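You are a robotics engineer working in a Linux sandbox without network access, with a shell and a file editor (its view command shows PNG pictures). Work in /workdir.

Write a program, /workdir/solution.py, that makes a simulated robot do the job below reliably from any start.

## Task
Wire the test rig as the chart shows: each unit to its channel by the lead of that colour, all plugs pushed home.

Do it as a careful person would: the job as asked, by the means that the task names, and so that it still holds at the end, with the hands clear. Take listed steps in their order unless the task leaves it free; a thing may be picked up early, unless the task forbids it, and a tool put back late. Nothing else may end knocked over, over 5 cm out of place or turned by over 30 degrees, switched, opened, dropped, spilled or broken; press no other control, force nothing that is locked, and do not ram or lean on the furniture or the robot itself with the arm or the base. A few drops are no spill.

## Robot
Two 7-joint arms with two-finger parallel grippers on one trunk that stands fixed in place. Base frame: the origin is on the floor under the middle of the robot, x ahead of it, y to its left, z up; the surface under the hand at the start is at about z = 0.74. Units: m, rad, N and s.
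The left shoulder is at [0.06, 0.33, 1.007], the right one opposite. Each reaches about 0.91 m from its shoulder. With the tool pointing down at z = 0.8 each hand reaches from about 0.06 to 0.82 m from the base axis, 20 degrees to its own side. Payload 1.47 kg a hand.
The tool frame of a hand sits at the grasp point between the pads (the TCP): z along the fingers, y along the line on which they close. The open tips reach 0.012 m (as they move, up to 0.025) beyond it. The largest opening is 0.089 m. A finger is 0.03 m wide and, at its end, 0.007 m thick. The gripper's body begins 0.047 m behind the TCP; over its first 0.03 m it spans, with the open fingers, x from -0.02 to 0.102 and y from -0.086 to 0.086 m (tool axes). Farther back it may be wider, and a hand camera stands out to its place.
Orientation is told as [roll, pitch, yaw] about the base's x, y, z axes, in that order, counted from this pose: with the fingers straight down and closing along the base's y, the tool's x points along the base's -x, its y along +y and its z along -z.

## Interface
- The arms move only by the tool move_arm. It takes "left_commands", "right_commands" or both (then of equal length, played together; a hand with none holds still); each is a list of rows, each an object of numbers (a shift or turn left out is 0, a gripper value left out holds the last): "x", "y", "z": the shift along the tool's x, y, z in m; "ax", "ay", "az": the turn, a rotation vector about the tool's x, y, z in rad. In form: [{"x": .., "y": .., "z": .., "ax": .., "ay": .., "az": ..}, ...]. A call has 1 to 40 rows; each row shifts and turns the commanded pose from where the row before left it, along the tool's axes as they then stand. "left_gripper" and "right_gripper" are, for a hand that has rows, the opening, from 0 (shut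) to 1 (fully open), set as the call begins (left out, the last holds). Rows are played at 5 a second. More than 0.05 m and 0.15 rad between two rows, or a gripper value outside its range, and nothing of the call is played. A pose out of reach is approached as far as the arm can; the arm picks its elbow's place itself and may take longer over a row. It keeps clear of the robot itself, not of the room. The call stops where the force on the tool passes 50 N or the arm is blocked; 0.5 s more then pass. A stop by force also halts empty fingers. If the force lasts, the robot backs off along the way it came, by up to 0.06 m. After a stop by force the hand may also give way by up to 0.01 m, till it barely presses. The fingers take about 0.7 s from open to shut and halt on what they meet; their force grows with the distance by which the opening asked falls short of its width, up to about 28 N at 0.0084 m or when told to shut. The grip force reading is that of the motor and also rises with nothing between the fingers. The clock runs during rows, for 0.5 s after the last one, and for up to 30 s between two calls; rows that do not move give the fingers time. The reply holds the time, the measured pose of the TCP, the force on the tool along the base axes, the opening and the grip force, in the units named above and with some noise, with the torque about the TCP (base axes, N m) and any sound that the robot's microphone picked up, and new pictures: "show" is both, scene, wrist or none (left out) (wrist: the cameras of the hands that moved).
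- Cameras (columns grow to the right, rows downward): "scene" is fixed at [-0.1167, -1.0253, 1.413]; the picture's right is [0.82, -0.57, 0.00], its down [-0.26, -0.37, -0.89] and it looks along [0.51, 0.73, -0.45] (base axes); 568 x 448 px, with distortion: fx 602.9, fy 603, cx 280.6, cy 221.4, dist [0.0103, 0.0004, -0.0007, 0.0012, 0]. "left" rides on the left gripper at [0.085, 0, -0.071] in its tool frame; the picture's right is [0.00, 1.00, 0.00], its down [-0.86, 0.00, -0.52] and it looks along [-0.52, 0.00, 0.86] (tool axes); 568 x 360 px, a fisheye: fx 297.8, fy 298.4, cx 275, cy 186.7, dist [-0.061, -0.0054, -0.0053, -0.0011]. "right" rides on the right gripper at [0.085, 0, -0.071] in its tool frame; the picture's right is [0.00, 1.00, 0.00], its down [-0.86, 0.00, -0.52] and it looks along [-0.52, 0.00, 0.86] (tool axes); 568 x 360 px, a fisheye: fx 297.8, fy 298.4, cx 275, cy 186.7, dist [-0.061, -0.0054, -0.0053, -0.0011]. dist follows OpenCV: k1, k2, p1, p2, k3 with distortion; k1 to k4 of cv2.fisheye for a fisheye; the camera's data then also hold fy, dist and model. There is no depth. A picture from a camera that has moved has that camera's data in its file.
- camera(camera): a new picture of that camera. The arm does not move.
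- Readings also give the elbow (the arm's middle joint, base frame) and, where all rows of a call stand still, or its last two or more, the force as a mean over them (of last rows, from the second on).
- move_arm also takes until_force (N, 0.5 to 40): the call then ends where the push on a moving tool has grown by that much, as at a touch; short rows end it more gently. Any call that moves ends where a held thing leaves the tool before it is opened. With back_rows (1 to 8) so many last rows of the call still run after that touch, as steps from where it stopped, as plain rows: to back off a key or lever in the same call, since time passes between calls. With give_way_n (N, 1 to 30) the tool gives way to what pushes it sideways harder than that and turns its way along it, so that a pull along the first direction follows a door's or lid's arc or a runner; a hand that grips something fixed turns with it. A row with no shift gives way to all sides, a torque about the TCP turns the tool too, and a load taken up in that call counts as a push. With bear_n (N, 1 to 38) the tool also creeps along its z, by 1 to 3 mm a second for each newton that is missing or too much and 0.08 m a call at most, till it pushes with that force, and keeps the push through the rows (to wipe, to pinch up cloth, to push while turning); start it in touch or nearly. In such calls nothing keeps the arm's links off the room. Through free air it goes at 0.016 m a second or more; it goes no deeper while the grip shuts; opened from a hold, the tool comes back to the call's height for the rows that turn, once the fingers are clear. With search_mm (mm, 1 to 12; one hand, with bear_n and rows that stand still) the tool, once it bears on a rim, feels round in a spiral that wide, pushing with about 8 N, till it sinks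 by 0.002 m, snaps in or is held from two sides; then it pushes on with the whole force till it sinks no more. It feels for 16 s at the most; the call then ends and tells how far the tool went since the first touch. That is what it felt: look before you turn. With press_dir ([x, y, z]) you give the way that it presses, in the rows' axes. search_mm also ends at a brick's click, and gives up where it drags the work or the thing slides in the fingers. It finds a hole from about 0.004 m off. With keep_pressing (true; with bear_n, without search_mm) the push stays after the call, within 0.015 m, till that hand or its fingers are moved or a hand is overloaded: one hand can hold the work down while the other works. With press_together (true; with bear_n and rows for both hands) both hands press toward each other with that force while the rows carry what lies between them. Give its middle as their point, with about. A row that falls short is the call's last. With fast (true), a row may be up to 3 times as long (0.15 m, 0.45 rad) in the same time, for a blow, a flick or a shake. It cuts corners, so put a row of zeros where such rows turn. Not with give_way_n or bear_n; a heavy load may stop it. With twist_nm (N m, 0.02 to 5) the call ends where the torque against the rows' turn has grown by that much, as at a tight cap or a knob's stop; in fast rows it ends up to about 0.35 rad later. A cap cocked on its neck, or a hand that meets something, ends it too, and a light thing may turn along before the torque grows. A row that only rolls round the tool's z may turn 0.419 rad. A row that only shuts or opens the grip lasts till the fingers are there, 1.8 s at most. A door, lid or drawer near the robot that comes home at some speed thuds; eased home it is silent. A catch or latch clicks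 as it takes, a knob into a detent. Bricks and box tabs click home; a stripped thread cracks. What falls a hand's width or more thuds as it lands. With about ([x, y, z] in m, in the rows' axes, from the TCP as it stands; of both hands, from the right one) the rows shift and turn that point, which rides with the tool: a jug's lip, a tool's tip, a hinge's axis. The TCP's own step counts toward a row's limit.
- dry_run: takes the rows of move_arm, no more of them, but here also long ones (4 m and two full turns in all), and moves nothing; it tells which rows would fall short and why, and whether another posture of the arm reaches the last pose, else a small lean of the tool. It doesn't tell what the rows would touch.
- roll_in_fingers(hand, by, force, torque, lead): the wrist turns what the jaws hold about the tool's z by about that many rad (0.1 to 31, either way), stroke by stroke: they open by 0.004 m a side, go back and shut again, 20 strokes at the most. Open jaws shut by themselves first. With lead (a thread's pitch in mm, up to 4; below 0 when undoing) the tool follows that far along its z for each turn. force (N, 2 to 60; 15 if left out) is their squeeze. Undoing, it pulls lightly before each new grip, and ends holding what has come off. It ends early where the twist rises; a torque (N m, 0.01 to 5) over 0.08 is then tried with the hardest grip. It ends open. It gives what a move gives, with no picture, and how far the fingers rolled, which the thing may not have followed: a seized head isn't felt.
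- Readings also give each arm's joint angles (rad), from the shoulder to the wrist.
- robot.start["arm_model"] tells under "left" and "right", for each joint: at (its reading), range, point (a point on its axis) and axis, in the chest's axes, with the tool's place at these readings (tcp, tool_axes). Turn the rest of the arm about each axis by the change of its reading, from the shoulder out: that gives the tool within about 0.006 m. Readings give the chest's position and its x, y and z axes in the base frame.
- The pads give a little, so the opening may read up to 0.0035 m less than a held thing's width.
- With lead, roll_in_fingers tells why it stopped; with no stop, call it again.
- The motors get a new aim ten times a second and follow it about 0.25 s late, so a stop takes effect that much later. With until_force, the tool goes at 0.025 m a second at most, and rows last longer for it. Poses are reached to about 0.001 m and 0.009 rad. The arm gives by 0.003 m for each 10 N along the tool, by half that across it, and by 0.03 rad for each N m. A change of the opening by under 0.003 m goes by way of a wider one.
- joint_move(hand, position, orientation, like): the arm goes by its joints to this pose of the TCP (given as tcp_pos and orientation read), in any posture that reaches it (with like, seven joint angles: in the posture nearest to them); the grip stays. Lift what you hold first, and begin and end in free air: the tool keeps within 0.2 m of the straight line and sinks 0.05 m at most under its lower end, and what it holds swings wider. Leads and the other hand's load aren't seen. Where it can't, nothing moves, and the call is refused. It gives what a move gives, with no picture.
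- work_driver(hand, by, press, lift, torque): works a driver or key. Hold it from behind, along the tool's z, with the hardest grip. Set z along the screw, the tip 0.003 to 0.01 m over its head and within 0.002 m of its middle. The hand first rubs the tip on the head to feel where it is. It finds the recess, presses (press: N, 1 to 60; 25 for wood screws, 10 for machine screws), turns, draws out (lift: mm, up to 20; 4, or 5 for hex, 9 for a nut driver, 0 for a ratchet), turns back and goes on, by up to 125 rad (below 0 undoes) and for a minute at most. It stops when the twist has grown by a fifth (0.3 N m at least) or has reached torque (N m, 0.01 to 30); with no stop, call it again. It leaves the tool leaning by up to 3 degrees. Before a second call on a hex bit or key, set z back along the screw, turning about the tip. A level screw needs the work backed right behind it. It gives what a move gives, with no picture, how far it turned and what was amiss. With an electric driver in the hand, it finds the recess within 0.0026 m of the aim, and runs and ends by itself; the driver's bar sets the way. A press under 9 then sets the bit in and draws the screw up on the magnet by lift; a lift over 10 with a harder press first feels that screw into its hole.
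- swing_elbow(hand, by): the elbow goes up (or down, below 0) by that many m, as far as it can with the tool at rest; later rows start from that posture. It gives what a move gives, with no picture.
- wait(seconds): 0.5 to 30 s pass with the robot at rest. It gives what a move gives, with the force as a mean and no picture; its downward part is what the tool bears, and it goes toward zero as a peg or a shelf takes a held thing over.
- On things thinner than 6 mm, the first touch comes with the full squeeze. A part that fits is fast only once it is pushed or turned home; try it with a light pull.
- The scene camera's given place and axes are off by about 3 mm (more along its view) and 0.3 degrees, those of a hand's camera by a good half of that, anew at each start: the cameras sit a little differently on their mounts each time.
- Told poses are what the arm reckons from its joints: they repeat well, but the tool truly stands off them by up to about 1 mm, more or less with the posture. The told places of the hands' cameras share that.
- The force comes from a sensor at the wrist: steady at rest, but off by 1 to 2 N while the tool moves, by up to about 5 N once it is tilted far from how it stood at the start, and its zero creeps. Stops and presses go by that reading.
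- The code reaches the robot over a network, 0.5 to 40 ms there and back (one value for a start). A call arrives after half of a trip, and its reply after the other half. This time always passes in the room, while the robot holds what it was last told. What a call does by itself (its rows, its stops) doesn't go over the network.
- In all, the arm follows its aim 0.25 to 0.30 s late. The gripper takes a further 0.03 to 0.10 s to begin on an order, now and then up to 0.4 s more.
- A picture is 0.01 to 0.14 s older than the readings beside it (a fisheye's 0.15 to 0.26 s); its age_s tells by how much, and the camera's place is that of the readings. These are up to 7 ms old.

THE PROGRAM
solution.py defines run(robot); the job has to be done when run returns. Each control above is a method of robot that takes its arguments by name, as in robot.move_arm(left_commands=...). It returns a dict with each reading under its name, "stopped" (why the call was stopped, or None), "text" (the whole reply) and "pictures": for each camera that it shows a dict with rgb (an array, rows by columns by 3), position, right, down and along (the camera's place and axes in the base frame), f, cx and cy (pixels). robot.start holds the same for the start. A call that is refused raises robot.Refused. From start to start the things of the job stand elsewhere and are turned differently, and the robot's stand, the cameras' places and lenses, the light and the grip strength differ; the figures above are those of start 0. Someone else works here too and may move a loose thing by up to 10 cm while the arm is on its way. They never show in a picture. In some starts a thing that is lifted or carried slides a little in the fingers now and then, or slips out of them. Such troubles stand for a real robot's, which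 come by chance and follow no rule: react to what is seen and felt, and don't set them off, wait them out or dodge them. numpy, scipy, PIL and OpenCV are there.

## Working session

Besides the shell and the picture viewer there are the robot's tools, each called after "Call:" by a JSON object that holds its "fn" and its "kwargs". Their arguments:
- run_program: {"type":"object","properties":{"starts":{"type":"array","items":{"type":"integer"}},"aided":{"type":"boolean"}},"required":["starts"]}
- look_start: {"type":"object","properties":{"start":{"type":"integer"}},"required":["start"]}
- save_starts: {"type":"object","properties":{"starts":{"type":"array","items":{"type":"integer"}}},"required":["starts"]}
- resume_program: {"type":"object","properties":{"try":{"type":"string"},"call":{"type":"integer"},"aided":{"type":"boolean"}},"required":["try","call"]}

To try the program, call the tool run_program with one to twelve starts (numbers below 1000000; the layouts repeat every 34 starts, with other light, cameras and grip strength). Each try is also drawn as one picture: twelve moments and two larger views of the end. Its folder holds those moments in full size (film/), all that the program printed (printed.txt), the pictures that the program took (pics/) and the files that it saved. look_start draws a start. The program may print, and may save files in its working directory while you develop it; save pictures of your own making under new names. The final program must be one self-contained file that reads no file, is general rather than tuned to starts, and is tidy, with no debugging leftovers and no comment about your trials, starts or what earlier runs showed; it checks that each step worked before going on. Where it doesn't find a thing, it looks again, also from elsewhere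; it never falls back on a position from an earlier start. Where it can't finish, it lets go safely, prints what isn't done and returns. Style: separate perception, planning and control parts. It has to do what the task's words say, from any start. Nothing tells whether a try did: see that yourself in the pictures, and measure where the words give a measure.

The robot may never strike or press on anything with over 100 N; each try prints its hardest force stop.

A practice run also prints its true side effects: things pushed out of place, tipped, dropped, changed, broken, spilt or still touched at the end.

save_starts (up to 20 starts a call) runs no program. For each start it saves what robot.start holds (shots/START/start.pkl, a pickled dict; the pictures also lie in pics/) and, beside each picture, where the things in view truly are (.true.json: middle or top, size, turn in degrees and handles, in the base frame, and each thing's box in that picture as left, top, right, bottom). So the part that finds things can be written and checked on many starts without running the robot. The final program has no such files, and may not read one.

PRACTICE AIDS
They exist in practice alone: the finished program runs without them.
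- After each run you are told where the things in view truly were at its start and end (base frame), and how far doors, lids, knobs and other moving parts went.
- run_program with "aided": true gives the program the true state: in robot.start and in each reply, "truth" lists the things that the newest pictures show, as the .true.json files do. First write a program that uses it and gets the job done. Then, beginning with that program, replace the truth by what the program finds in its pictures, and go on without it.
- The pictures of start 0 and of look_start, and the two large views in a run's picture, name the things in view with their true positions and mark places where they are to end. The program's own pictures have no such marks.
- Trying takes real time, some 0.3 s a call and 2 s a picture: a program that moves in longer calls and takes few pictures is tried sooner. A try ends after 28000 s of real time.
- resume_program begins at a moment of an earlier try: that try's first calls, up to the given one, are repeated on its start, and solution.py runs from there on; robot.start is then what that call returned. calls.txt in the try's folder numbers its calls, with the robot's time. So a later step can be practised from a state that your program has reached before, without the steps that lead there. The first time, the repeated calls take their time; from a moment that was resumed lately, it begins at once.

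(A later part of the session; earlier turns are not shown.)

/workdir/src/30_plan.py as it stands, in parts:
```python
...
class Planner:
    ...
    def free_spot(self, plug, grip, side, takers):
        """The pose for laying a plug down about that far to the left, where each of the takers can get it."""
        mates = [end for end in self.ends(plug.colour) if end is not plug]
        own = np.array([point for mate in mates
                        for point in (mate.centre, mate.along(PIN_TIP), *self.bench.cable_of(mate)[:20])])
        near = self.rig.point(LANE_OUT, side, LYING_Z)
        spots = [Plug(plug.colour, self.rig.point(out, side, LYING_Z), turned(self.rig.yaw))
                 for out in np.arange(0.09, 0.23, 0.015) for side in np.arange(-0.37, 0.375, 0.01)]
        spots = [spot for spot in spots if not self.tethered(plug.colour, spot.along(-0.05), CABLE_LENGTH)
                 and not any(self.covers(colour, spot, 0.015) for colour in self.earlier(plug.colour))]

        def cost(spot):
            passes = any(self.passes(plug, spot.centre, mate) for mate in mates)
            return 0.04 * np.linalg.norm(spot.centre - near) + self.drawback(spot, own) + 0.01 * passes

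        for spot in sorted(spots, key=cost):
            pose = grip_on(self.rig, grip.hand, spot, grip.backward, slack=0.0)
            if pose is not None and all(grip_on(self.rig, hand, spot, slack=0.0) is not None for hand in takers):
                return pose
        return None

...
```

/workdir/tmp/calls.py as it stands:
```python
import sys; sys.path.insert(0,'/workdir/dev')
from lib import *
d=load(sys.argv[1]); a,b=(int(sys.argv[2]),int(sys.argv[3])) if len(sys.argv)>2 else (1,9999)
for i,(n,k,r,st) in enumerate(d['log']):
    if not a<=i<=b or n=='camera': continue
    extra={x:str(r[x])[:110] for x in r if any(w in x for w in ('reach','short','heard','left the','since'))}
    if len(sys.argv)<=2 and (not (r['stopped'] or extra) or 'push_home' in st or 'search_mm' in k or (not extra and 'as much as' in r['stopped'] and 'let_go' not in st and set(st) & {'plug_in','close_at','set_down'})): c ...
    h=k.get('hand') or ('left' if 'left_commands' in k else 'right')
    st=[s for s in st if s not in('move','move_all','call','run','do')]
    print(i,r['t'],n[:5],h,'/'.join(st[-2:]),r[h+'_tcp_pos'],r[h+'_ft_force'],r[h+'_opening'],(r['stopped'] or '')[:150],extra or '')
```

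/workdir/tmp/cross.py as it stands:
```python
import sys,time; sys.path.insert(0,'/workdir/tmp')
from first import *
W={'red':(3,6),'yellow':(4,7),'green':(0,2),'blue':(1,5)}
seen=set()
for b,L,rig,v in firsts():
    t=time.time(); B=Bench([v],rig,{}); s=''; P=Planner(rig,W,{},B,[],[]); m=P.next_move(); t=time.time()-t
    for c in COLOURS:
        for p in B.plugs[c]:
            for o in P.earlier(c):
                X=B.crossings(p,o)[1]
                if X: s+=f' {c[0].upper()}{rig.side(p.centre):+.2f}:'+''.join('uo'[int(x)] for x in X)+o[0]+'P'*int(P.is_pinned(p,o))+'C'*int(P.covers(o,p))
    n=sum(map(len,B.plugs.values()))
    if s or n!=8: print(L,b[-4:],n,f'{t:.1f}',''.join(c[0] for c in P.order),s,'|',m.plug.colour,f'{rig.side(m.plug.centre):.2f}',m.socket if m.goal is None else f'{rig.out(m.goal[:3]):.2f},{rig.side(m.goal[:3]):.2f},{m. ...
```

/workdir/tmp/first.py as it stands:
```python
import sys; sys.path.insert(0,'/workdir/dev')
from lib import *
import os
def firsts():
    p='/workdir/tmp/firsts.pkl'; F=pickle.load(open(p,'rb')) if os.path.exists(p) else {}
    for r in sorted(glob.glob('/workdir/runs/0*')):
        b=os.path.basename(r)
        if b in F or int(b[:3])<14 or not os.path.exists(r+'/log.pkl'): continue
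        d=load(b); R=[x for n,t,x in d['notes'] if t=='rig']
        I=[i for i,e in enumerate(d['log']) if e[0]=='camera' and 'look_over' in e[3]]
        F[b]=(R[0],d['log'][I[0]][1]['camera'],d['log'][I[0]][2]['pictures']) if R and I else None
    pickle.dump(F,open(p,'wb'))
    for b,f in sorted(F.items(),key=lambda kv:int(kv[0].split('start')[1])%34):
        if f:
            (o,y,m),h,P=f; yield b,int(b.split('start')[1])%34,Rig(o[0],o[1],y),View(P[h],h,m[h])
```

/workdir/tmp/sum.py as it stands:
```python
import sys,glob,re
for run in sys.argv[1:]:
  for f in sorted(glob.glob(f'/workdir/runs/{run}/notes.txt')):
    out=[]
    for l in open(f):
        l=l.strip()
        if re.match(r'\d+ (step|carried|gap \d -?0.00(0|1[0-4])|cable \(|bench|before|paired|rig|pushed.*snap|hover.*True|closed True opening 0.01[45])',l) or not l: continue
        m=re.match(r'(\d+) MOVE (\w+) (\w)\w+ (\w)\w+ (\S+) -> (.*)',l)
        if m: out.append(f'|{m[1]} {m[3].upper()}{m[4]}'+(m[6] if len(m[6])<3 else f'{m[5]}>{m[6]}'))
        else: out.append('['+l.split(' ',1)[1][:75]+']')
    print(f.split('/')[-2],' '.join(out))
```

```bash
cd /workdir && sed -i 's/spot, grip.backward, slack/spot, grip.hold, slack/' src/30_plan.py && grep -n backward src/*.py; python3 tmp/cross.py
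```

```text
0 1020 8 0.4 ybrg  B+0.04:uuy B+0.11:uuy | green -0.28 0.22,-0.36,-0.0 
2 1022 8 0.4 ybrg  B+0.12:uy B+0.04:uy | green -0.29 0.22,-0.37,-0.0 
3 1023 8 0.4 ybrg  R+0.16:uubC R+0.23:uub | green -0.30 0.22,-0.37,0.0 
5 art5 8 0.4 ybrg  B+0.06:uuy B+0.14:uuy | green -0.32 0.22,-0.37,0.0 
6 1026 8 0.7 ybrg  G-0.21:ouyC G-0.28:uoy | green -0.21 0.21,-0.13,-0.2 
6 2046 8 0.8 ybrg  G-0.21:ouyC G-0.28:uoy | green -0.21 0.20,-0.13,-0.2 
6 2080 8 0.8 ybrg  G-0.21:ouyC G-0.28:uoy | green -0.21 0.20,-0.13,-0.2 
9 1029 8 0.5 ybrg  B+0.12:uy B+0.04:uyP | green -0.27 0.22,-0.35,0.0 
11 rt11 8 0.4 ybrg  G-0.16:ouyC G-0.24:uoyC | green -0.24 0.22,-0.32,0.0 
11 1031 8 0.4 ybrg  G-0.16:ouyC G-0.24:uoyC | green -0.24 0.22,-0.32,0.0 
11 1031 8 0.5 ybrg  G-0.16:ouyC G-0.24:uoyC | green -0.24 0.22,-0.32,0.0 
11 2051 8 0.5 ybrg  G-0.16:ouyC G-0.24:uoyC | green -0.24 0.22,-0.32,0.0 
13 1033 8 0.5 ybrg  R+0.24:ub R+0.32:ub | green -0.24 0.22,-0.32,-0.0 
14 1034 8 0.5 ybrg  R+0.25:ob R+0.18:obC | green -0.28 0.22,-0.36,0.0 
15 1035 8 0.7 ybrg  B+0.04:uuy B+0.10:uuy | green -0.26 0.22,-0.34,-0.0 
23 rt23 8 0.5 ybrg  R+0.19:uubC R+0.25:uub G-0.17:ouyC G-0.24:uoyC | green -0.24 0.22,-0.32,-0.0 
23 2063 8 0.5 ybrg  R+0.19:uubC R+0.25:uub G-0.17:ouyC G-0.24:uoyC | green -0.24 0.22,-0.32,-0.0 
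23 2097 8 0.4 ybrg  R+0.19:uubC R+0.25:uub G-0.17:ouyC | green -0.24 0.22,-0.32,0.0 
28 1048 8 0.5 ybrg  R+0.17:obC R+0.24:ob G-0.18:ooyC | green -0.24 0.22,-0.32,-0.0 
28 2068 8 0.5 ybrg  R+0.17:ubC R+0.24:ub G-0.18:ooyC | green -0.24 0.22,-0.32,0.0 
30 rt30 8 0.5 ybrg  G-0.21:ooyC G-0.27:ooyC | green -0.27 0.22,-0.35,0.0 
30 2070 8 0.5 ybrg  G-0.20:ooyC G-0.27:ooyC | green -0.27 0.22,-0.35,0.0 
32 1052 8 0.5 ybrg  R+0.21:ub R+0.28:ub | green -0.24 0.22,-0.32,0.0 
33 1053 8 0.6 byrg  Y-0.13:ob Y-0.05:obC | yellow -0.05 0.22,0.06,0.0 
```

```bash
cd /workdir; ls; ls src dev; wc -l src/*.py; cat dev/build.sh dev/final.sh; cat tmp/rep.sh
```

```text
dev
pics
runs
shots
solution.py
src
start0
tmp
dev:
base.py
base2.py
build.sh
cam.py
ed.py
final.sh
lib.py
logger.py
resume.py
stress.py

src:
00_head.py
10_geometry.py
20_rig.py
21_chart.py
22_plugs.py
24_bench.py
30_plan.py
40_arms.py
45_hands.py
50_job.py
   49 src/00_head.py
  130 src/10_geometry.py
   87 src/20_rig.py
  101 src/21_chart.py
  235 src/22_plugs.py
   90 src/24_bench.py
  358 src/30_plan.py
  109 src/40_arms.py
  187 src/45_hands.py
  212 src/50_job.py
 1558 total
cd /workdir && cat src/*.py dev/logger.py > solution.py && python3 -c "import ast;ast.parse(open('solution.py').read())" && wc -l solution.py
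cd /workdir && cat src/*.py | grep -v '^ *_note(' > solution.py && python3 -c "import ast;ast.parse(open('solution.py').read())" && wc -l solution.py && ! grep -n '_note\|[^a-z]_at(' solution.py
cd /workdir; N=${1:-$(ls runs | tail -1 | cut -c1-3)}; date
python3 tmp/sum.py "${N}_*" | sed -E 's/\([-0-9.,]*\)>\([-0-9.,]*\)/>/g; s/\|[0-9]+ //g' | cut -c1-1200
for r in runs/${N}_*; do python3 tmp/calls.py $(basename $r) | cut -c1-220 | sed "s/^/${r##*start}: /"; done
```

```bash
cd /workdir; cat src/00_head.py src/10_geometry.py src/20_rig.py src/21_chart.py
```

```text
"""Wire the test rig as its chart shows: each unit to its channel, by the lead of that colour.

Parts: geometry and camera model, perception (rig, chart, plugs), planning
(order, hands, ways), control (arms, grasp, insertion) and the job that ties them.
"""
import itertools
from dataclasses import dataclass
from functools import cached_property

import cv2
import numpy as np
from scipy import ndimage
from scipy.optimize import least_squares
from scipy.spatial import cKDTree
from scipy.spatial.transform import Rotation

HANDS = ("left", "right")
SIDE = {"left": 1.0, "right": -1.0}
COLOURS = ("red", "yellow", "green", "blue")

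# The bench and the rig. Sockets are counted from the robot's left to its right.
TABLE_Z = 0.74
BENCH_DEPTH = 0.31
SOCKET_Z = TABLE_Z + 0.040
SOCKET_OFFSETS = np.array([0.29, 0.18, 0.075, 0.025, -0.025, -0.075, -0.18, -0.29])
UNIT_SOCKETS = (0, 1, 6, 7)
CHANNEL_SOCKETS = (2, 3, 4, 5)

# A plug's frame sits in the middle of its square body, with x toward the pin.
BODY_LENGTH = 0.028
BODY_WIDTH = 0.015
PIN_LENGTH = 0.030
PIN_WIDTH = 0.004
SLEEVE_LENGTH = 0.012
PIN_TIP = BODY_LENGTH / 2 + PIN_LENGTH
PLUG_TAIL = BODY_LENGTH / 2 + SLEEVE_LENGTH
LYING_Z = TABLE_Z + BODY_WIDTH / 2
CABLE_LENGTH = 0.38
CABLE_Z = TABLE_Z + 0.002

# The gripper. At GRIP_Z the nearly shut fingers end just above the bench.
FULL_OPENING = 0.0887
FINGER_WIDTH = 0.030
GRIP_Z = TABLE_Z + 0.027
GRIP_BACK = 0.007

UP = np.array([0.0, 0.0, 1.0])


# ======================================================================
# Geometry and camera model
# ======================================================================

def turned(yaw=0.0, pitch=0.0, roll=0.0):
    return Rotation.from_euler("xyz", [roll, pitch, yaw]).as_matrix()


def tool_axes(yaw=0.0, pitch=0.0, roll=0.0):
    """The tool's axes as columns; all angles zero is straight down."""
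    return turned(yaw, pitch, roll) @ np.diag([-1.0, 1.0, -1.0])


def heading(yaw):
    return np.array([np.cos(yaw), np.sin(yaw), 0.0])


def wrapped(angle):
    return (angle + np.pi) % (2 * np.pi) - np.pi


def unit(vectors):
    return vectors / (np.linalg.norm(vectors, axis=-1, keepdims=True) + 1e-12)


def shares(count):
    """The middles of about so many equal parts of 0..1."""
    count = int(round(count))
    return (np.arange(count) + 0.5) / max(count, 1)


def at_height(point, z):
    """A point or pose, moved to the height z."""
    return np.array([point[0], point[1], z, *point[3:]])


def pose_at(position, yaw=0.0, pitch=0.0):
    return np.array([*position, yaw, pitch, 0.0])


def shifted(pose, shift):
    return pose + np.array([*shift, 0.0, 0.0, 0.0])


def others(colour):
    return [other for other in COLOURS if other != colour]


def sample(image, pixels):
    """Bilinear values of a one-channel image at (column, row) places."""
    return ndimage.map_coordinates(image, [pixels[..., 1], pixels[..., 0]], float, order=1, mode="nearest")


class View:
    """A hand camera's fisheye picture; mount is the shift and turn that correct its told place."""

    def __init__(self, picture, hand, mount=(0.0,) * 6):
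        self.picture, self.hand = picture, hand
        self.rgb = np.asarray(picture["rgb"])
        told = np.array([picture["right"], picture["down"], picture["along"]], float)
        self.position = np.asarray(picture["position"], float) + np.asarray(mount[:3]) @ told
        self.axes = Rotation.from_rotvec(mount[3:]).as_matrix() @ told
        self.focal = np.array([picture["f"], picture.get("fy", picture["f"])], float)
        self.centre = np.array([picture["cx"], picture["cy"]], float)
        self.dist = np.asarray(picture["dist"], float)

    def _stretch(self, angle):
        k, a2 = self.dist, angle * angle
        return 1 + a2 * (k[0] + a2 * (k[1] + a2 * (k[2] + a2 * k[3])))

    def project(self, points):
        local = (np.asarray(points, float) - self.position) @ self.axes.T
        radius = np.hypot(local[..., 0], local[..., 1]) + 1e-12
        angle = np.arctan2(radius, local[..., 2])
        reach = angle * self._stretch(np.minimum(angle, 1.25))
        return local[..., :2] * (reach / radius)[..., None] * self.focal + self.centre

    def rays(self, pixels):
        flat = (np.asarray(pixels, float) - self.centre) / self.focal
        reach = np.linalg.norm(flat, axis=-1) + 1e-12
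        angle = reach
        for _ in range(10):
            angle = reach / self._stretch(np.minimum(angle, 1.25))
        local = np.concatenate([flat * (np.sin(angle) / reach)[..., None], np.cos(angle)[..., None]], -1)
        return local @ self.axes

    def on_level(self, pixels, z):
        """Where the pixels' rays meet the height z (far away for rays that don't go down)."""
        rays = self.rays(pixels)
        return self.position + rays * ((z - self.position[2]) / np.minimum(rays[..., 2:], -1e-3))

    def shows(self, pixels, margin=3):
        rows, columns = self.rgb.shape[:2]
        inside = (pixels >= margin).all(-1) & (pixels[..., 0] < columns - margin) & (pixels[..., 1] < rows - margin)
        return inside & (np.linalg.norm((pixels - self.centre) / self.focal, axis=-1) < 0.95)

    def resampled(self, image, points):
        pixels = self.project(points).astype(np.float32)
        return cv2.remap(image, pixels[..., 0], pixels[..., 1], cv2.INTER_LINEAR)

    @cached_property
    def grey(self):
        return self.rgb.astype(np.float32).mean(axis=2)

    @cached_property
    def colours(self):
        return ColourMaps(self.rgb)


class Rig:
    """The row of sockets: its middle on the bench, and the heading on which plugs go in."""

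    def __init__(self, x, y, yaw):
        self.origin = np.array([x, y, 0.0])
        self.yaw = yaw
        self.inward, self.leftward = heading(yaw), heading(yaw + np.pi / 2)
        self.sockets = self.point(0.0, SOCKET_OFFSETS, SOCKET_Z)

    def point(self, out, side, z):
        """The place that lies `out` before the faces and `side` to the left of the middle."""
        out, side, z = (np.asarray(a, float)[..., None] for a in (out, side, z))
        return self.origin - out * self.inward + side * self.leftward + z * UP

    def out(self, points):
        return (self.origin - points) @ self.inward

    def side(self, points):
        return (points - self.origin) @ self.leftward


# ======================================================================
# Perception: the rig
# ======================================================================

def find_holes(view):
    """Pixels of small dark dots on a pale upright face, as a socket would look."""
    smooth = cv2.GaussianBlur(view.grey, (0, 0), 0.8)
    dips = cv2.GaussianBlur(view.grey, (0, 0), 1.5)
    around = cv2.morphologyEx(smooth, cv2.MORPH_CLOSE, np.ones((21, 21), np.uint8))
    rows, columns = np.nonzero((dips == cv2.erode(dips, np.ones((7, 7), np.uint8))) & (smooth < 0.75 * around))
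    pixels = np.stack([columns, rows], -1).astype(float)
    pixels = pixels[view.shows(pixels, 10)]
    angles = np.linspace(0, 2 * np.pi, 16, endpoint=False)
    circle = np.stack([0 * angles, np.cos(angles), np.sin(angles)], -1)
    holes = []
    for pixel, place in zip(pixels, view.on_level(pixels, SOCKET_Z)):
        if np.linalg.norm(place - view.position) > 0.7:
            continue
        ring = view.project(place + 0.0075 * circle)
        rim, core = sample(smooth, ring), sample(smooth, pixel[None])[0]
        level = np.median(rim)
        if level < 30 or core > 0.72 * level or rim.min() - core < 0.55 * (level - core):
            continue
        low = np.maximum(np.floor(ring.min(0)), 0).astype(int)
        high = np.ceil(ring.max(0)).astype(int) + 1
        patch = smooth[low[1]:high[1], low[0]:high[0]]
        inside = cv2.fillConvexPoly(np.zeros(patch.shape, np.uint8), np.round(ring - low).astype(np.int32), 1)
        weight = np.clip((level - patch) / (level - core) - 0.35, 0, 0.45) * inside
        if weight.any():
            middle = low + np.array(ndimage.center_of_mass(weight))[::-1]
            if all(np.linalg.norm(middle - other) > 4 for other in holes):
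                holes.append(middle)
    return np.array(holes).reshape(-1, 2)


def locate_rig(views):
    """The pose of the socket row that explains the most holes, or None."""
    places = np.concatenate([view.on_level(find_holes(view), SOCKET_Z) for view in views])
    if len(places) < 6:
        return None
    tree = cKDTree(places)
    best, best_score = None, 0.0
    for left, right in itertools.permutations(places, 2):
        span = left - right
        length, yaw = np.linalg.norm(span), np.arctan2(-span[0], span[1])
        if length < 0.14 or abs(yaw) > 0.7:
            continue
        for i, j in itertools.combinations(range(len(SOCKET_OFFSETS)), 2):
            if abs(SOCKET_OFFSETS[i] - SOCKET_OFFSETS[j] - length) > 0.008:
                continue
            middle = (left + right) / 2 - span / length * (SOCKET_OFFSETS[i] + SOCKET_OFFSETS[j]) / 2
            rig = Rig(middle[0], middle[1], yaw)
            misses = tree.query(rig.sockets, k=2)[0]
            score = (np.clip(1 - (misses / 0.012) ** 2, 0, None) @ [1.0, 0.3]).sum()
            if score > best_score and (misses[:, 0] < 0.01).sum() >= 6:
                best, best_score = rig, score
    return best


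def sockets_seen(view, rig, within=0.01):
    """{socket: pixel} for the open sockets that the view shows."""
    holes = find_holes(view)
    if not len(holes):
        return {}
    misses, nearest = cKDTree(view.on_level(holes, SOCKET_Z)).query(rig.sockets)
    return {socket: holes[nearest[socket]] for socket in np.flatnonzero(misses < within)}


def calibrate(views, rig):
    """Fit the rig's pose and the cameras' mounts to the sockets as seen from several sides."""
    sightings = [(view, sockets_seen(view, rig, 0.014)) for view in views]
    sightings = [(view, list(seen), np.array(list(seen.values()))) for view, seen in sightings if seen]
    spread = np.array([0.002, 0.002, 0.003, 0.003, 0.003, 0.003])

    def unpacked(values):
        fitted = Rig(*(np.array([*rig.origin[:2], rig.yaw]) + 0.003 * values[:3]))
        return fitted, {hand: spread * values[3 + 6 * k:9 + 6 * k] for k, hand in enumerate(HANDS)}

    def residuals(values):
        fitted, mounts = unpacked(values)
        errors = [View(view.picture, view.hand, mounts[view.hand]).project(fitted.sockets[sockets]) - pixels
                  for view, sockets, pixels in sightings]
        return np.concatenate([np.concatenate(errors).ravel() / 0.5, 0.7 * values[3:]])

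    return unpacked(least_squares(residuals, np.zeros(15), loss="soft_l1", f_scale=2.0).x)


# ======================================================================
# Perception: the chart
# ======================================================================

def upright_grid(rig, out, sides, heights, cell):
    """Points on a plane along the rig's faces, in rows and columns as a reader sees them."""
    z, side = np.mgrid[max(heights):min(heights):-cell, max(sides):min(sides):-cell]
    return rig.point(out, side, z)


def bars_in(mask):
    """The left and right ends of the long, thin, level patches of a mask."""
    labels, count = ndimage.label(mask)
    bars = []
    for label in range(1, count + 1):
        rows, columns = np.nonzero(labels == label)
        if np.ptp(columns) < 70:
            continue
        line = np.polyfit(columns, rows, 1)
        if abs(line[0]) < 0.4 and np.std(rows - np.polyval(line, columns)) < 0.035 * np.ptp(columns):
            ends = np.array([columns.min(), columns.max()])
            bars.append(np.stack([ends, np.polyval(line, ends)], -1))
    return bars


def lettering(patch, width):
    """The print in the middle of a grey patch, cut to its bounds and scaled for comparing; or None."""
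    paper = cv2.morphologyEx(cv2.GaussianBlur(patch, (0, 0), 1.5), cv2.MORPH_CLOSE, np.ones((35, 35), np.uint8))
    ink = np.clip(1 - cv2.GaussianBlur(patch, (0, 0), 1.0) / (paper + 1), 0, 1)
    rows, columns = patch.shape
    depth = np.percentile(ink[rows // 4:-rows // 4, columns // 4:-columns // 4], 95)
    labels, _ = ndimage.label(ink > max(0.55 * depth, 0.1))
    strokes = [box for box in ndimage.find_objects(labels)
               if 0 < box[0].start < 0.45 * rows and 0.55 * rows < box[0].stop < rows
               and 0 < box[1].start and box[1].stop < columns]
    if not strokes:
        return None
    bounds = tuple(slice(min(box[k].start for box in strokes), max(box[k].stop for box in strokes)) for k in (0, 1))
    print_ = cv2.GaussianBlur(cv2.resize(ink[bounds], (width, 16), interpolation=cv2.INTER_AREA), (0, 0), 1.0)
    return unit((print_ - print_.mean()).ravel())


NAME_WIDTH, NUMBER_WIDTH = 80, 12


def chart_rows(view, rig):
    """{colour: (number's lettering, name's lettering)} from the chart's four rows, or None."""
    grid = upright_grid(rig, -0.24, (-0.5, 0.5), (TABLE_Z - 0.06, TABLE_Z + 0.36), 0.001)
    found = [bars_in(view.resampled(view.colours.mask[colour].astype(np.uint8), grid)) for colour in COLOURS]
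    choices = [np.array(choice) for choice in itertools.product(*found)]
    if not choices:
        return None
    bars = min(choices, key=lambda ends: ends[..., 0].std(axis=0).sum())
    ranks = bars[..., 1].mean(axis=1).argsort().argsort()
    sheet = np.array([(end, rank) for rank in ranks for end in (0, 1)], np.float32)
    homography = cv2.findHomography(sheet, bars.reshape(-1, 2).astype(np.float32))[0]
    if homography is None:
        return None
    flat = view.resampled(view.grey, grid)

    def cell(left, right, rank, width):
        down, across = np.mgrid[rank - 0.45:rank + 0.27:0.012, left:right:0.0036]
        places = cv2.perspectiveTransform(np.dstack([across, down]), homography)
        return lettering(sample(flat, places), width)

    return {colour: (cell(-0.245, -0.025, rank, NUMBER_WIDTH), cell(1.015, 1.76, rank, NAME_WIDTH))
            for colour, rank in zip(COLOURS, ranks)}


def socket_labels(views, rig, socket):
    """The lettering over a socket, from each view that has it near and from the front."""
    half, width = (0.039, NAME_WIDTH) if socket in UNIT_SOCKETS else (0.014, NUMBER_WIDTH)
    grid = upright_grid(rig, 0.0, SOCKET_OFFSETS[socket] + np.array([-half, half]),
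                        (SOCKET_Z + 0.012, SOCKET_Z + 0.038), 0.0004)
    return [lettering(view.resampled(view.grey, grid), width) for view in views
            if view.shows(view.project(grid)).all() and unit(rig.sockets[socket] - view.position) @ rig.inward > 0.5]


def paired(wanted, labels):
    """{colour: socket} by the likeness of the letterings, or None if that is in doubt."""
    scores = np.array([[max([0.0] + [text @ label for label in seen if text is not None and label is not None])
                        for seen in labels.values()] for text in wanted.values()])
    totals = {order: scores[range(len(order)), order] for order in itertools.permutations(range(len(labels)))}
    second, best = sorted(totals, key=lambda order: totals[order].sum())[-2:]
    _note(f'paired {totals[best].round(2)} margin {totals[best].sum() - totals[second].sum():.2f}')
    if np.sort(totals[best])[1] < 0.6 or totals[best].sum() - totals[second].sum() < 0.2:
        return None
    return {colour: list(labels)[k] for colour, k in zip(wanted, best)}


def read_chart(view, label_views, rig):
    """{colour: (left socket, right socket)} as the chart asks, or None if it can't be read."""
    rows = chart_rows(view, rig)
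    if rows is None:
        return None
    ends = [paired({colour: row[k] for colour, row in rows.items()},
                   {socket: socket_labels(label_views, rig, socket) for socket in sockets})
            for k, sockets in enumerate((CHANNEL_SOCKETS, UNIT_SOCKETS))]
    return {colour: tuple(sorted(end[colour] for end in ends)) for colour in rows} if all(ends) else None
```

```bash
cd /workdir; cat src/22_plugs.py src/24_bench.py
```

```text
# ======================================================================
# Perception: plugs and cables
# ======================================================================

class ColourMaps:
    """For each lead's colour: how strongly a pixel shows it, the pixels that do, and those with a trace of it."""

    HUES = {"red": (0, 21), "yellow": (47, 22), "green": (133, 35), "blue": (224, 24)}

    def __init__(self, rgb):
        image = cv2.GaussianBlur(rgb.astype(np.float32), (0, 0), 0.6)
        top, bottom = image.max(axis=2), image.min(axis=2)
        neutral = image[(top > 50) & (top < 235) & (bottom > 0.78 * top)]
        if len(neutral):
            image = image / np.median(neutral / neutral.mean(axis=1, keepdims=True), axis=0)
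        hue, saturation, value = cv2.split(cv2.cvtColor(image, cv2.COLOR_RGB2HSV))
        chroma = saturation * value
        self.strength, self.mask, self.trace = {}, {}, {}
        for colour, (middle, spread) in self.HUES.items():
            off = np.abs((hue - middle + 180) % 360 - 180)
            self.strength[colour] = chroma / (value + DIM) * np.clip(2.5 - 2 * off / spread, 0, 1)
            self.mask[colour] = (off < spread) & (saturation > (0.45 if colour == "red" else 0.36)) & (chroma > 18)
            self.trace[colour] = ndimage.binary_propagation(
                self.mask[colour], np.ones((3, 3)), (off < spread) & (saturation > 0.22) & (chroma > 14))

    def foreign(self, colour):
        return np.any([self.mask[other] for other in others(colour)], axis=0)


@dataclass(eq=False)
class Plug:
    colour: str
    centre: np.ndarray
    axes: np.ndarray
    quality: float = 0.0

    @property
    def yaw(self):
        return np.arctan2(self.axes[1, 0], self.axes[0, 0])

    def along(self, distance):
        return self.centre + np.asarray(distance)[..., None] * self.axes[:, 0]

    def around(self, offsets):
        """Places given as level offsets ahead and to the left of the plug."""
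        return self.centre + offsets @ turned(self.yaw).T

    @property
    def on_edge(self):
        """Whether the cable's twist has rolled the body off its flat side."""
        return np.abs(self.axes[2, 1:]).min() > 0.25


CORNER_RADIUS = 0.0025
DIM = 40
FLAT, ASKEW = (0.01, 0.01, 0, 0, 0, 0.5), (0.01, 0.01, 0.002, 0.3, 0.06, 0.3)
BODY_CORE = np.array(list(itertools.product((-1, 1), repeat=3))) * (
    np.array([BODY_LENGTH, BODY_WIDTH, BODY_WIDTH]) / 2 - CORNER_RADIUS)


def plug_outline(view, plug):
    """Points on the outline of body and sleeve as the view has it, and their normals (plug's frame)."""
    eye = (view.position - plug.centre) @ plug.axes

    def pixels_of(local):
        return view.project(plug.centre + local @ plug.axes.T).astype(np.float32)

    def outside(local, others):
        hull = cv2.convexHull(pixels_of(others))
        return np.array([cv2.pointPolygonTest(hull, tuple(map(float, p)), True) < -1.5 for p in pixels_of(local)])

    corners = BODY_CORE[cv2.convexHull(pixels_of(BODY_CORE), returnPoints=False).ravel()]
    following = np.roll(corners, -1, axis=0)
    normals = np.cross(corners - eye, following - eye)
    seen_lengths = np.linalg.norm(normals, axis=1) / np.linalg.norm(eye)
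    normals = unit(normals) * np.sign((normals * corners).sum(axis=1, keepdims=True))
    body, sleeve = [], []
    for a, b, length, normal, before in zip(corners, following, seen_lengths, normals, np.roll(normals, 1, axis=0)):
        bend = np.arccos(np.clip(normal @ before, -1, 1))
        rounding = [unit(before + share * (normal - before)) for share in shares(bend / 0.4)]
        body += [(a + CORNER_RADIUS * outward, outward) for outward in rounding]
        body += [(a + share * (b - a) + CORNER_RADIUS * normal, normal) for share in shares(length / 0.0012)]
    across = np.array([0.0, eye[2], -eye[1]]) / np.hypot(eye[1], eye[2])
    for share, normal in itertools.product(np.linspace(0, 1, 9), (across, -across)):
        middle = np.array([-BODY_LENGTH / 2 - share * SLEEVE_LENGTH, 0.0, 0.0])
        sleeve.append((middle + (0.0040 - 0.0015 * share) * normal, normal))
    body, sleeve = np.array(body), np.array(sleeve)
    outline = np.concatenate([body[outside(body[:, 0], sleeve[:, 0])], sleeve[outside(sleeve[:, 0], body[:, 0])]])
    return outline[:, 0], outline[:, 1]


def outline_edges(view, plug, reach):
    """Seek the colour's edge within `reach` pixels of the outline, where no other lead hides it.

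    Gives the outline's points, the edges' pixels, the normals in the picture, and which were found.
    """
    local, normals = plug_outline(view, plug)
    pixels = view.project(plug.centre + local @ plug.axes.T)
    outward = view.project(plug.centre + (local + 1e-4 * normals) @ plug.axes.T) - pixels
    outward /= np.linalg.norm(outward, axis=1, keepdims=True)
    steps = np.arange(-reach - 1, reach + 1.01, 0.25)
    probes = pixels[:, None] + steps[:, None] * outward[:, None]
    strength = view.colours.strength[plug.colour]
    profile = sample(strength, probes)
    fall, steps = profile[:, :-8] - profile[:, 8:], steps[4:-4]
    peak = fall.max(axis=1, keepdims=True)
    weight = np.clip(fall - 0.6 * peak, 0, None) * (np.abs(steps - steps[fall.argmax(axis=1), None]) < 2)
    edges = pixels + outward * (weight @ steps / (weight.sum(axis=1) + 1e-9))[:, None]
    level = np.percentile(sample(strength, view.project(plug.centre + 0.6 * BODY_CORE @ plug.axes.T)), 75)
    found = peak[:, 0] > max(0.14 * level, 0.04)
    hidden = sample(view.colours.foreign(plug.colour), probes).max(axis=1) > 0.5
    plain = view.shows(pixels) & ~hidden
    return local[plain], edges[plain], outward[plain], found[plain]


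def fit_plug(views, guess, spread, reaches=(0.004, 0.003, 0.002, 0.001)):
    """Fit a plug's outline to the views.

    spread is how far it may lie from the guess along and about its own axes; 0 holds that axis.
    The last unknown is the width in pixels by which the colour bleeds over the outline.
    """
    spread = np.asarray(spread, float)
    free = np.flatnonzero(spread)

    def posed(values):
        change = np.zeros(6)
        change[free] = values[:-1] * spread[free]
        return Plug(guess.colour, guess.centre + guess.axes @ change[:3],
                    guess.axes @ Rotation.from_rotvec(change[3:]).as_matrix())

    def misses(values, edge_sets):
        plug = posed(values)
        return np.concatenate([((view.project(plug.centre + local @ plug.axes.T) - edges) * outward).sum(axis=1)[found]
                               for view, (local, edges, outward, found) in zip(views, edge_sets)]) + 0.5 * values[-1]

    values = np.zeros(len(free) + 1)
    scales = [view.focal[0] / np.linalg.norm(guess.centre - view.position) for view in views]
    for reach in reaches:
        edge_sets = [outline_edges(view, posed(values), max(2.5, round(reach * scale)))
                     for view, scale in zip(views, scales)]
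        values = least_squares(lambda v: np.concatenate([misses(v, edge_sets) / 0.7, v]),
                               values, loss="soft_l1", max_nfev=12).x
    plug = posed(values)
    sought = max(45 * len(views), sum(len(edge_set[0]) for edge_set in edge_sets))
    plug.quality = (np.abs(misses(values, edge_sets)) < 1.2).sum() / sought
    return plug


def refitted(views, plug):
    """Fit the plug afresh, allowing for it to lie raised, tilted or on an edge."""
    fits = [fit_plug(views, Plug(plug.colour, plug.centre, turned(plug.yaw, 0.0, roll)), ASKEW)
            for roll in (0.0, 0.5, -0.5)]
    return max(fits, key=lambda fit: fit.quality - 0.03 * fit.on_edge)


def triangulated(views, *plugs):
    """The plug where the views' lines of sight to it meet; that is the last one given if they run alike."""
    lines = [np.eye(3) - np.outer(ray, ray) for ray in (unit(p.centre - v.position) for p, v in zip(plugs, views))]
    shift = np.linalg.solve(sum(lines) + 0.003 * np.eye(3),
                            sum(line @ (plug.centre - plugs[-1].centre) for line, plug in zip(lines, plugs)))
    return Plug(plugs[-1].colour, plugs[-1].centre + shift, plugs[-1].axes)


def on_bench(rig, points):
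    out, side = rig.out(points), rig.side(points)
    return (out > -0.002) & (out < 0.40) & (np.abs(side) < 0.45)


def loose_plugs(view, rig, colour, seated):
    """The plugs of a colour that the view shows lying on the bench, best first."""
    cell = 0.001
    out, side = np.mgrid[-0.06:0.36:cell, -0.48:0.48:cell]
    grid = rig.point(out, side, LYING_Z)
    own = (view.colours.mask[colour] | ndimage.binary_erosion(view.colours.trace[colour])).astype(np.uint8)
    bridged = cv2.morphologyEx(own, cv2.MORPH_CLOSE, np.ones((13, 13), np.uint8)) & view.colours.foreign(colour)
    body = cv2.morphologyEx(own | bridged, cv2.MORPH_CLOSE, np.ones((3, 3), np.uint8))
    depth = cv2.distanceTransform(view.resampled(body, grid), cv2.DIST_L2, 5) * cell
    labels, count = ndimage.label(depth > 0.0058)
    evidence = own + 0.4 * view.colours.foreign(colour).astype(np.float32)
    taken = [view.on_level(view.project(seated_plug(rig, socket, colour).centre), LYING_Z) for socket in seated]
    plugs = []
    for centre in (seed for label in range(1, count + 1) for seed in seeds(grid[labels == label])):
        if not on_bench(rig, centre) or any(np.linalg.norm(place - centre) < 0.012 for place in taken):
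            continue
        yaw = max(np.radians(np.arange(0, 360, 6)), key=lambda a: likeness(view, evidence, centre, a))
        plug = fit_plug([view], Plug(colour, centre, turned(yaw)), FLAT)
        if plug.quality < 0.75:
            plug = refitted([view], plug)
        if plug.quality > 0.55:
            plugs.append(plug)
    return distinct(sorted(plugs, key=lambda plug: -plug.quality))


def seeds(points):
    """The middle of a patch, and those of its halves if it is large enough for two plugs."""
    middle = points.mean(axis=0)
    if len(points) < 260:
        return [middle]
    axes = np.linalg.svd(points - middle, full_matrices=False)[2][:2]
    return [middle] + [points[(points - middle) @ axis > 0].mean(axis=0) for axis in (*axes, *-axes)]


def likeness(view, evidence, centre, yaw):
    """How well a plug of that heading explains the colour: on body, sleeve and cable, not beside them."""
    on = [(x, y) for x in (-11, -4, 4, 11) for y in (-5, 5)] + [(x, 0) for x in range(-36, -15, 2)]
    off = [(x, y) for x in (-22, -8, 0, 8) for y in (-13, 13)] + [(x, 0) for x in range(20, 36, 3)]
    on, off = (sample(evidence, view.project(centre + 0.001 * np.array(p) @ turned(yaw)[:, :2].T)) for p in (on, off))
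    return on.sum() - 0.7 * off.sum()


def apart(plug, other):
    """Whether two sightings are of different plugs."""
    return plug.colour != other.colour or np.linalg.norm(plug.centre - other.centre) > 0.014


def distinct(plugs):
    kept = []
    for plug in plugs:
        if all(apart(plug, other) for other in kept):
            kept.append(plug)
    return kept


def seated_plug(rig, socket, colour, gap=0.0):
    return Plug(colour, rig.sockets[socket] - rig.inward * (BODY_LENGTH / 2 + gap), turned(rig.yaw))


def socket_gap(view, rig, socket, colour):
    """How far the plug of that colour stands out of the socket; None if the view shows none there."""
    plug = max((fit_plug([view], seated_plug(rig, socket, colour, gap), (0.01, 0.002, 0, 0.5, 0, 0))
                for gap in (0.0, 0.007, 0.014, 0.021)), key=lambda fit: fit.quality)
    _note(f'gap {socket} {rig.out(plug.centre) - BODY_LENGTH / 2:.4f} q {plug.quality:.2f}')
    return rig.out(plug.centre) - BODY_LENGTH / 2 if plug.quality > 0.4 else None


def snared(view, pose, colour):
    """Whether another lead runs between the fingers of the hand at that pose."""
    gap = np.array([(x, y, -0.012) for x in np.arange(-0.015, 0.02, 0.001) for y in np.arange(-0.007, 0.0071, 0.001)])
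    return sample(view.colours.foreign(colour), view.project(pose[:3] + gap @ turned(pose[3]).T)).mean() > 0.03


def cable_under(views, colour, pose):
    """The middle and yaw of that lead's cable where the views have it near the pose, at any height; or None."""
    offsets = np.mgrid[-0.014:0.015:0.002, -0.04:0.04:0.001, 0:0.07:0.002].reshape(3, -1).T
    points = at_height(pose[:3], CABLE_Z) + offsets @ turned(pose[3]).T
    points = points[np.all([sample(view.colours.trace[colour], view.project(points)) > 0.5 for view in views], axis=0)]
    if len(points) < 10:
        return None
    nearest = points[np.linalg.norm(points[:, :2] - pose[:2], axis=1).argmin()]
    stretch = points[np.linalg.norm(points - nearest, axis=1) < FINGER_WIDTH / 2 + 0.003]
    spread = (stretch - stretch.mean(axis=0)) @ turned(pose[3])[:, :2] @ [1, 1j]
    return stretch.mean(axis=0), pose[3] + np.angle((spread ** 2).sum()) / 2


def continuity(strength):
    """The share of its full strength up to which a stretch of cable shows in one piece, 0.5 at most."""
    for share in np.arange(0.1, 0.5, 0.05):
        labels, _ = ndimage.label(strength > share * strength.max(), np.ones((3, 3)))
        if (np.bincount(labels.ravel())[1:] > 5).sum() > 1:
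            return share
    return 0.5


class Bench:
    """What some views show of the leads: the loose plugs, and where each colour lies."""

    def __init__(self, views, rig, seated):
        self.views = views
        self.plugs, self._places = {}, {}
        for colour in COLOURS:
            sockets = [socket for socket in seated if seated[socket] == colour]
            found = [plug for view in views for plug in loose_plugs(view, rig, colour, sockets)]
            self.plugs[colour] = distinct(sorted(found, key=lambda plug: -plug.quality))[:2 - len(sockets)]
            places = np.concatenate([view.on_level(np.argwhere(view.colours.trace[colour])[:, ::-1], CABLE_Z)
                                     for view in views])
            self._places[colour] = cKDTree(places[on_bench(rig, places)])

    def distance(self, points, colours=COLOURS):
        """How far the points lie from the nearest lead of those colours, up to 0.1 m."""
        flat = points * [1, 1, 0] + CABLE_Z * UP
        return np.min([np.minimum(self._places[colour].query(flat)[0], 0.1) for colour in colours], axis=0)

    def lies_on(self, plug, start, end, height):
        """Whether another lead lies across that stretch of the plug's axis."""
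        points = plug.along(np.arange(start, end, 0.001)) + height * UP
        view = min(self.views, key=lambda view: np.linalg.norm(view.position - plug.centre))
        return sample(view.colours.foreign(plug.colour), view.project(points)).sum() > 1.5

    def side_room(self, plug, at):
        """How far from the plug's axis the next plug lies, for fingers that come down so far along it."""
        parts = [(other.along(x), BODY_WIDTH / 2 if abs(x) < BODY_LENGTH / 2 else 0.003)
                 for plugs in self.plugs.values() for other in plugs if apart(other, plug)
                 for x in np.arange(-PLUG_TAIL, PIN_TIP, 0.003)]
        offsets = [((point - plug.along(at)) @ turned(plug.yaw), radius) for point, radius in parts]
        return min([0.1] + [abs(y) - radius for (x, y, _), radius in offsets if abs(x) < FINGER_WIDTH / 2 + radius / 2])

    def cable_of(self, plug, stride=0.008):
        """Points along the plug's cable, from its sleeve on, as far as it can be followed."""
        view = self.views[0]
        points = [view.on_level(view.project(plug.along(-PLUG_TAIL)), CABLE_Z)]
        yaw, bends = plug.yaw + np.pi, np.linspace(-0.7, 0.7, 29)
        while len(points) * stride < CABLE_LENGTH:
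            ways = np.array([heading(yaw + bend) for bend in bends])
            misses = self.distance(points[-1] + stride * np.array([1.0, 1.5, 2.0])[:, None, None] * ways, [plug.colour])
            best = np.argmin(misses.mean(axis=0) + 0.002 * bends ** 2)
            if misses[:, best].min() > 0.006:
                break
            yaw += bends[best]
            points.append(points[-1] + stride * ways[best])
        return np.array(points)

    def crossings(self, plug, other):
        """Where the plug's cable crosses the other lead, from the plug on, and whether it runs on top there."""
        view, cable = self.views[0], self.cable_of(plug)
        places, on_top = [], []
        for stretch, in ndimage.find_objects(ndimage.label(self.distance(cable, [other]) < 0.004)[0]):
            pixels = view.project(cable[max(stretch.start - 2, 0):stretch.stop + 2]).round().astype(np.int32)
            near = cv2.polylines(np.zeros(view.grey.shape, np.uint8), [pixels], False, 1, 17)
            own, theirs = (continuity(view.colours.strength[colour] * near) for colour in (plug.colour, other))
            if min(own, theirs) < 0.5:
                places.append(cable[stretch].mean(axis=0))
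                on_top.append(own >= theirs)
        return places, on_top
```

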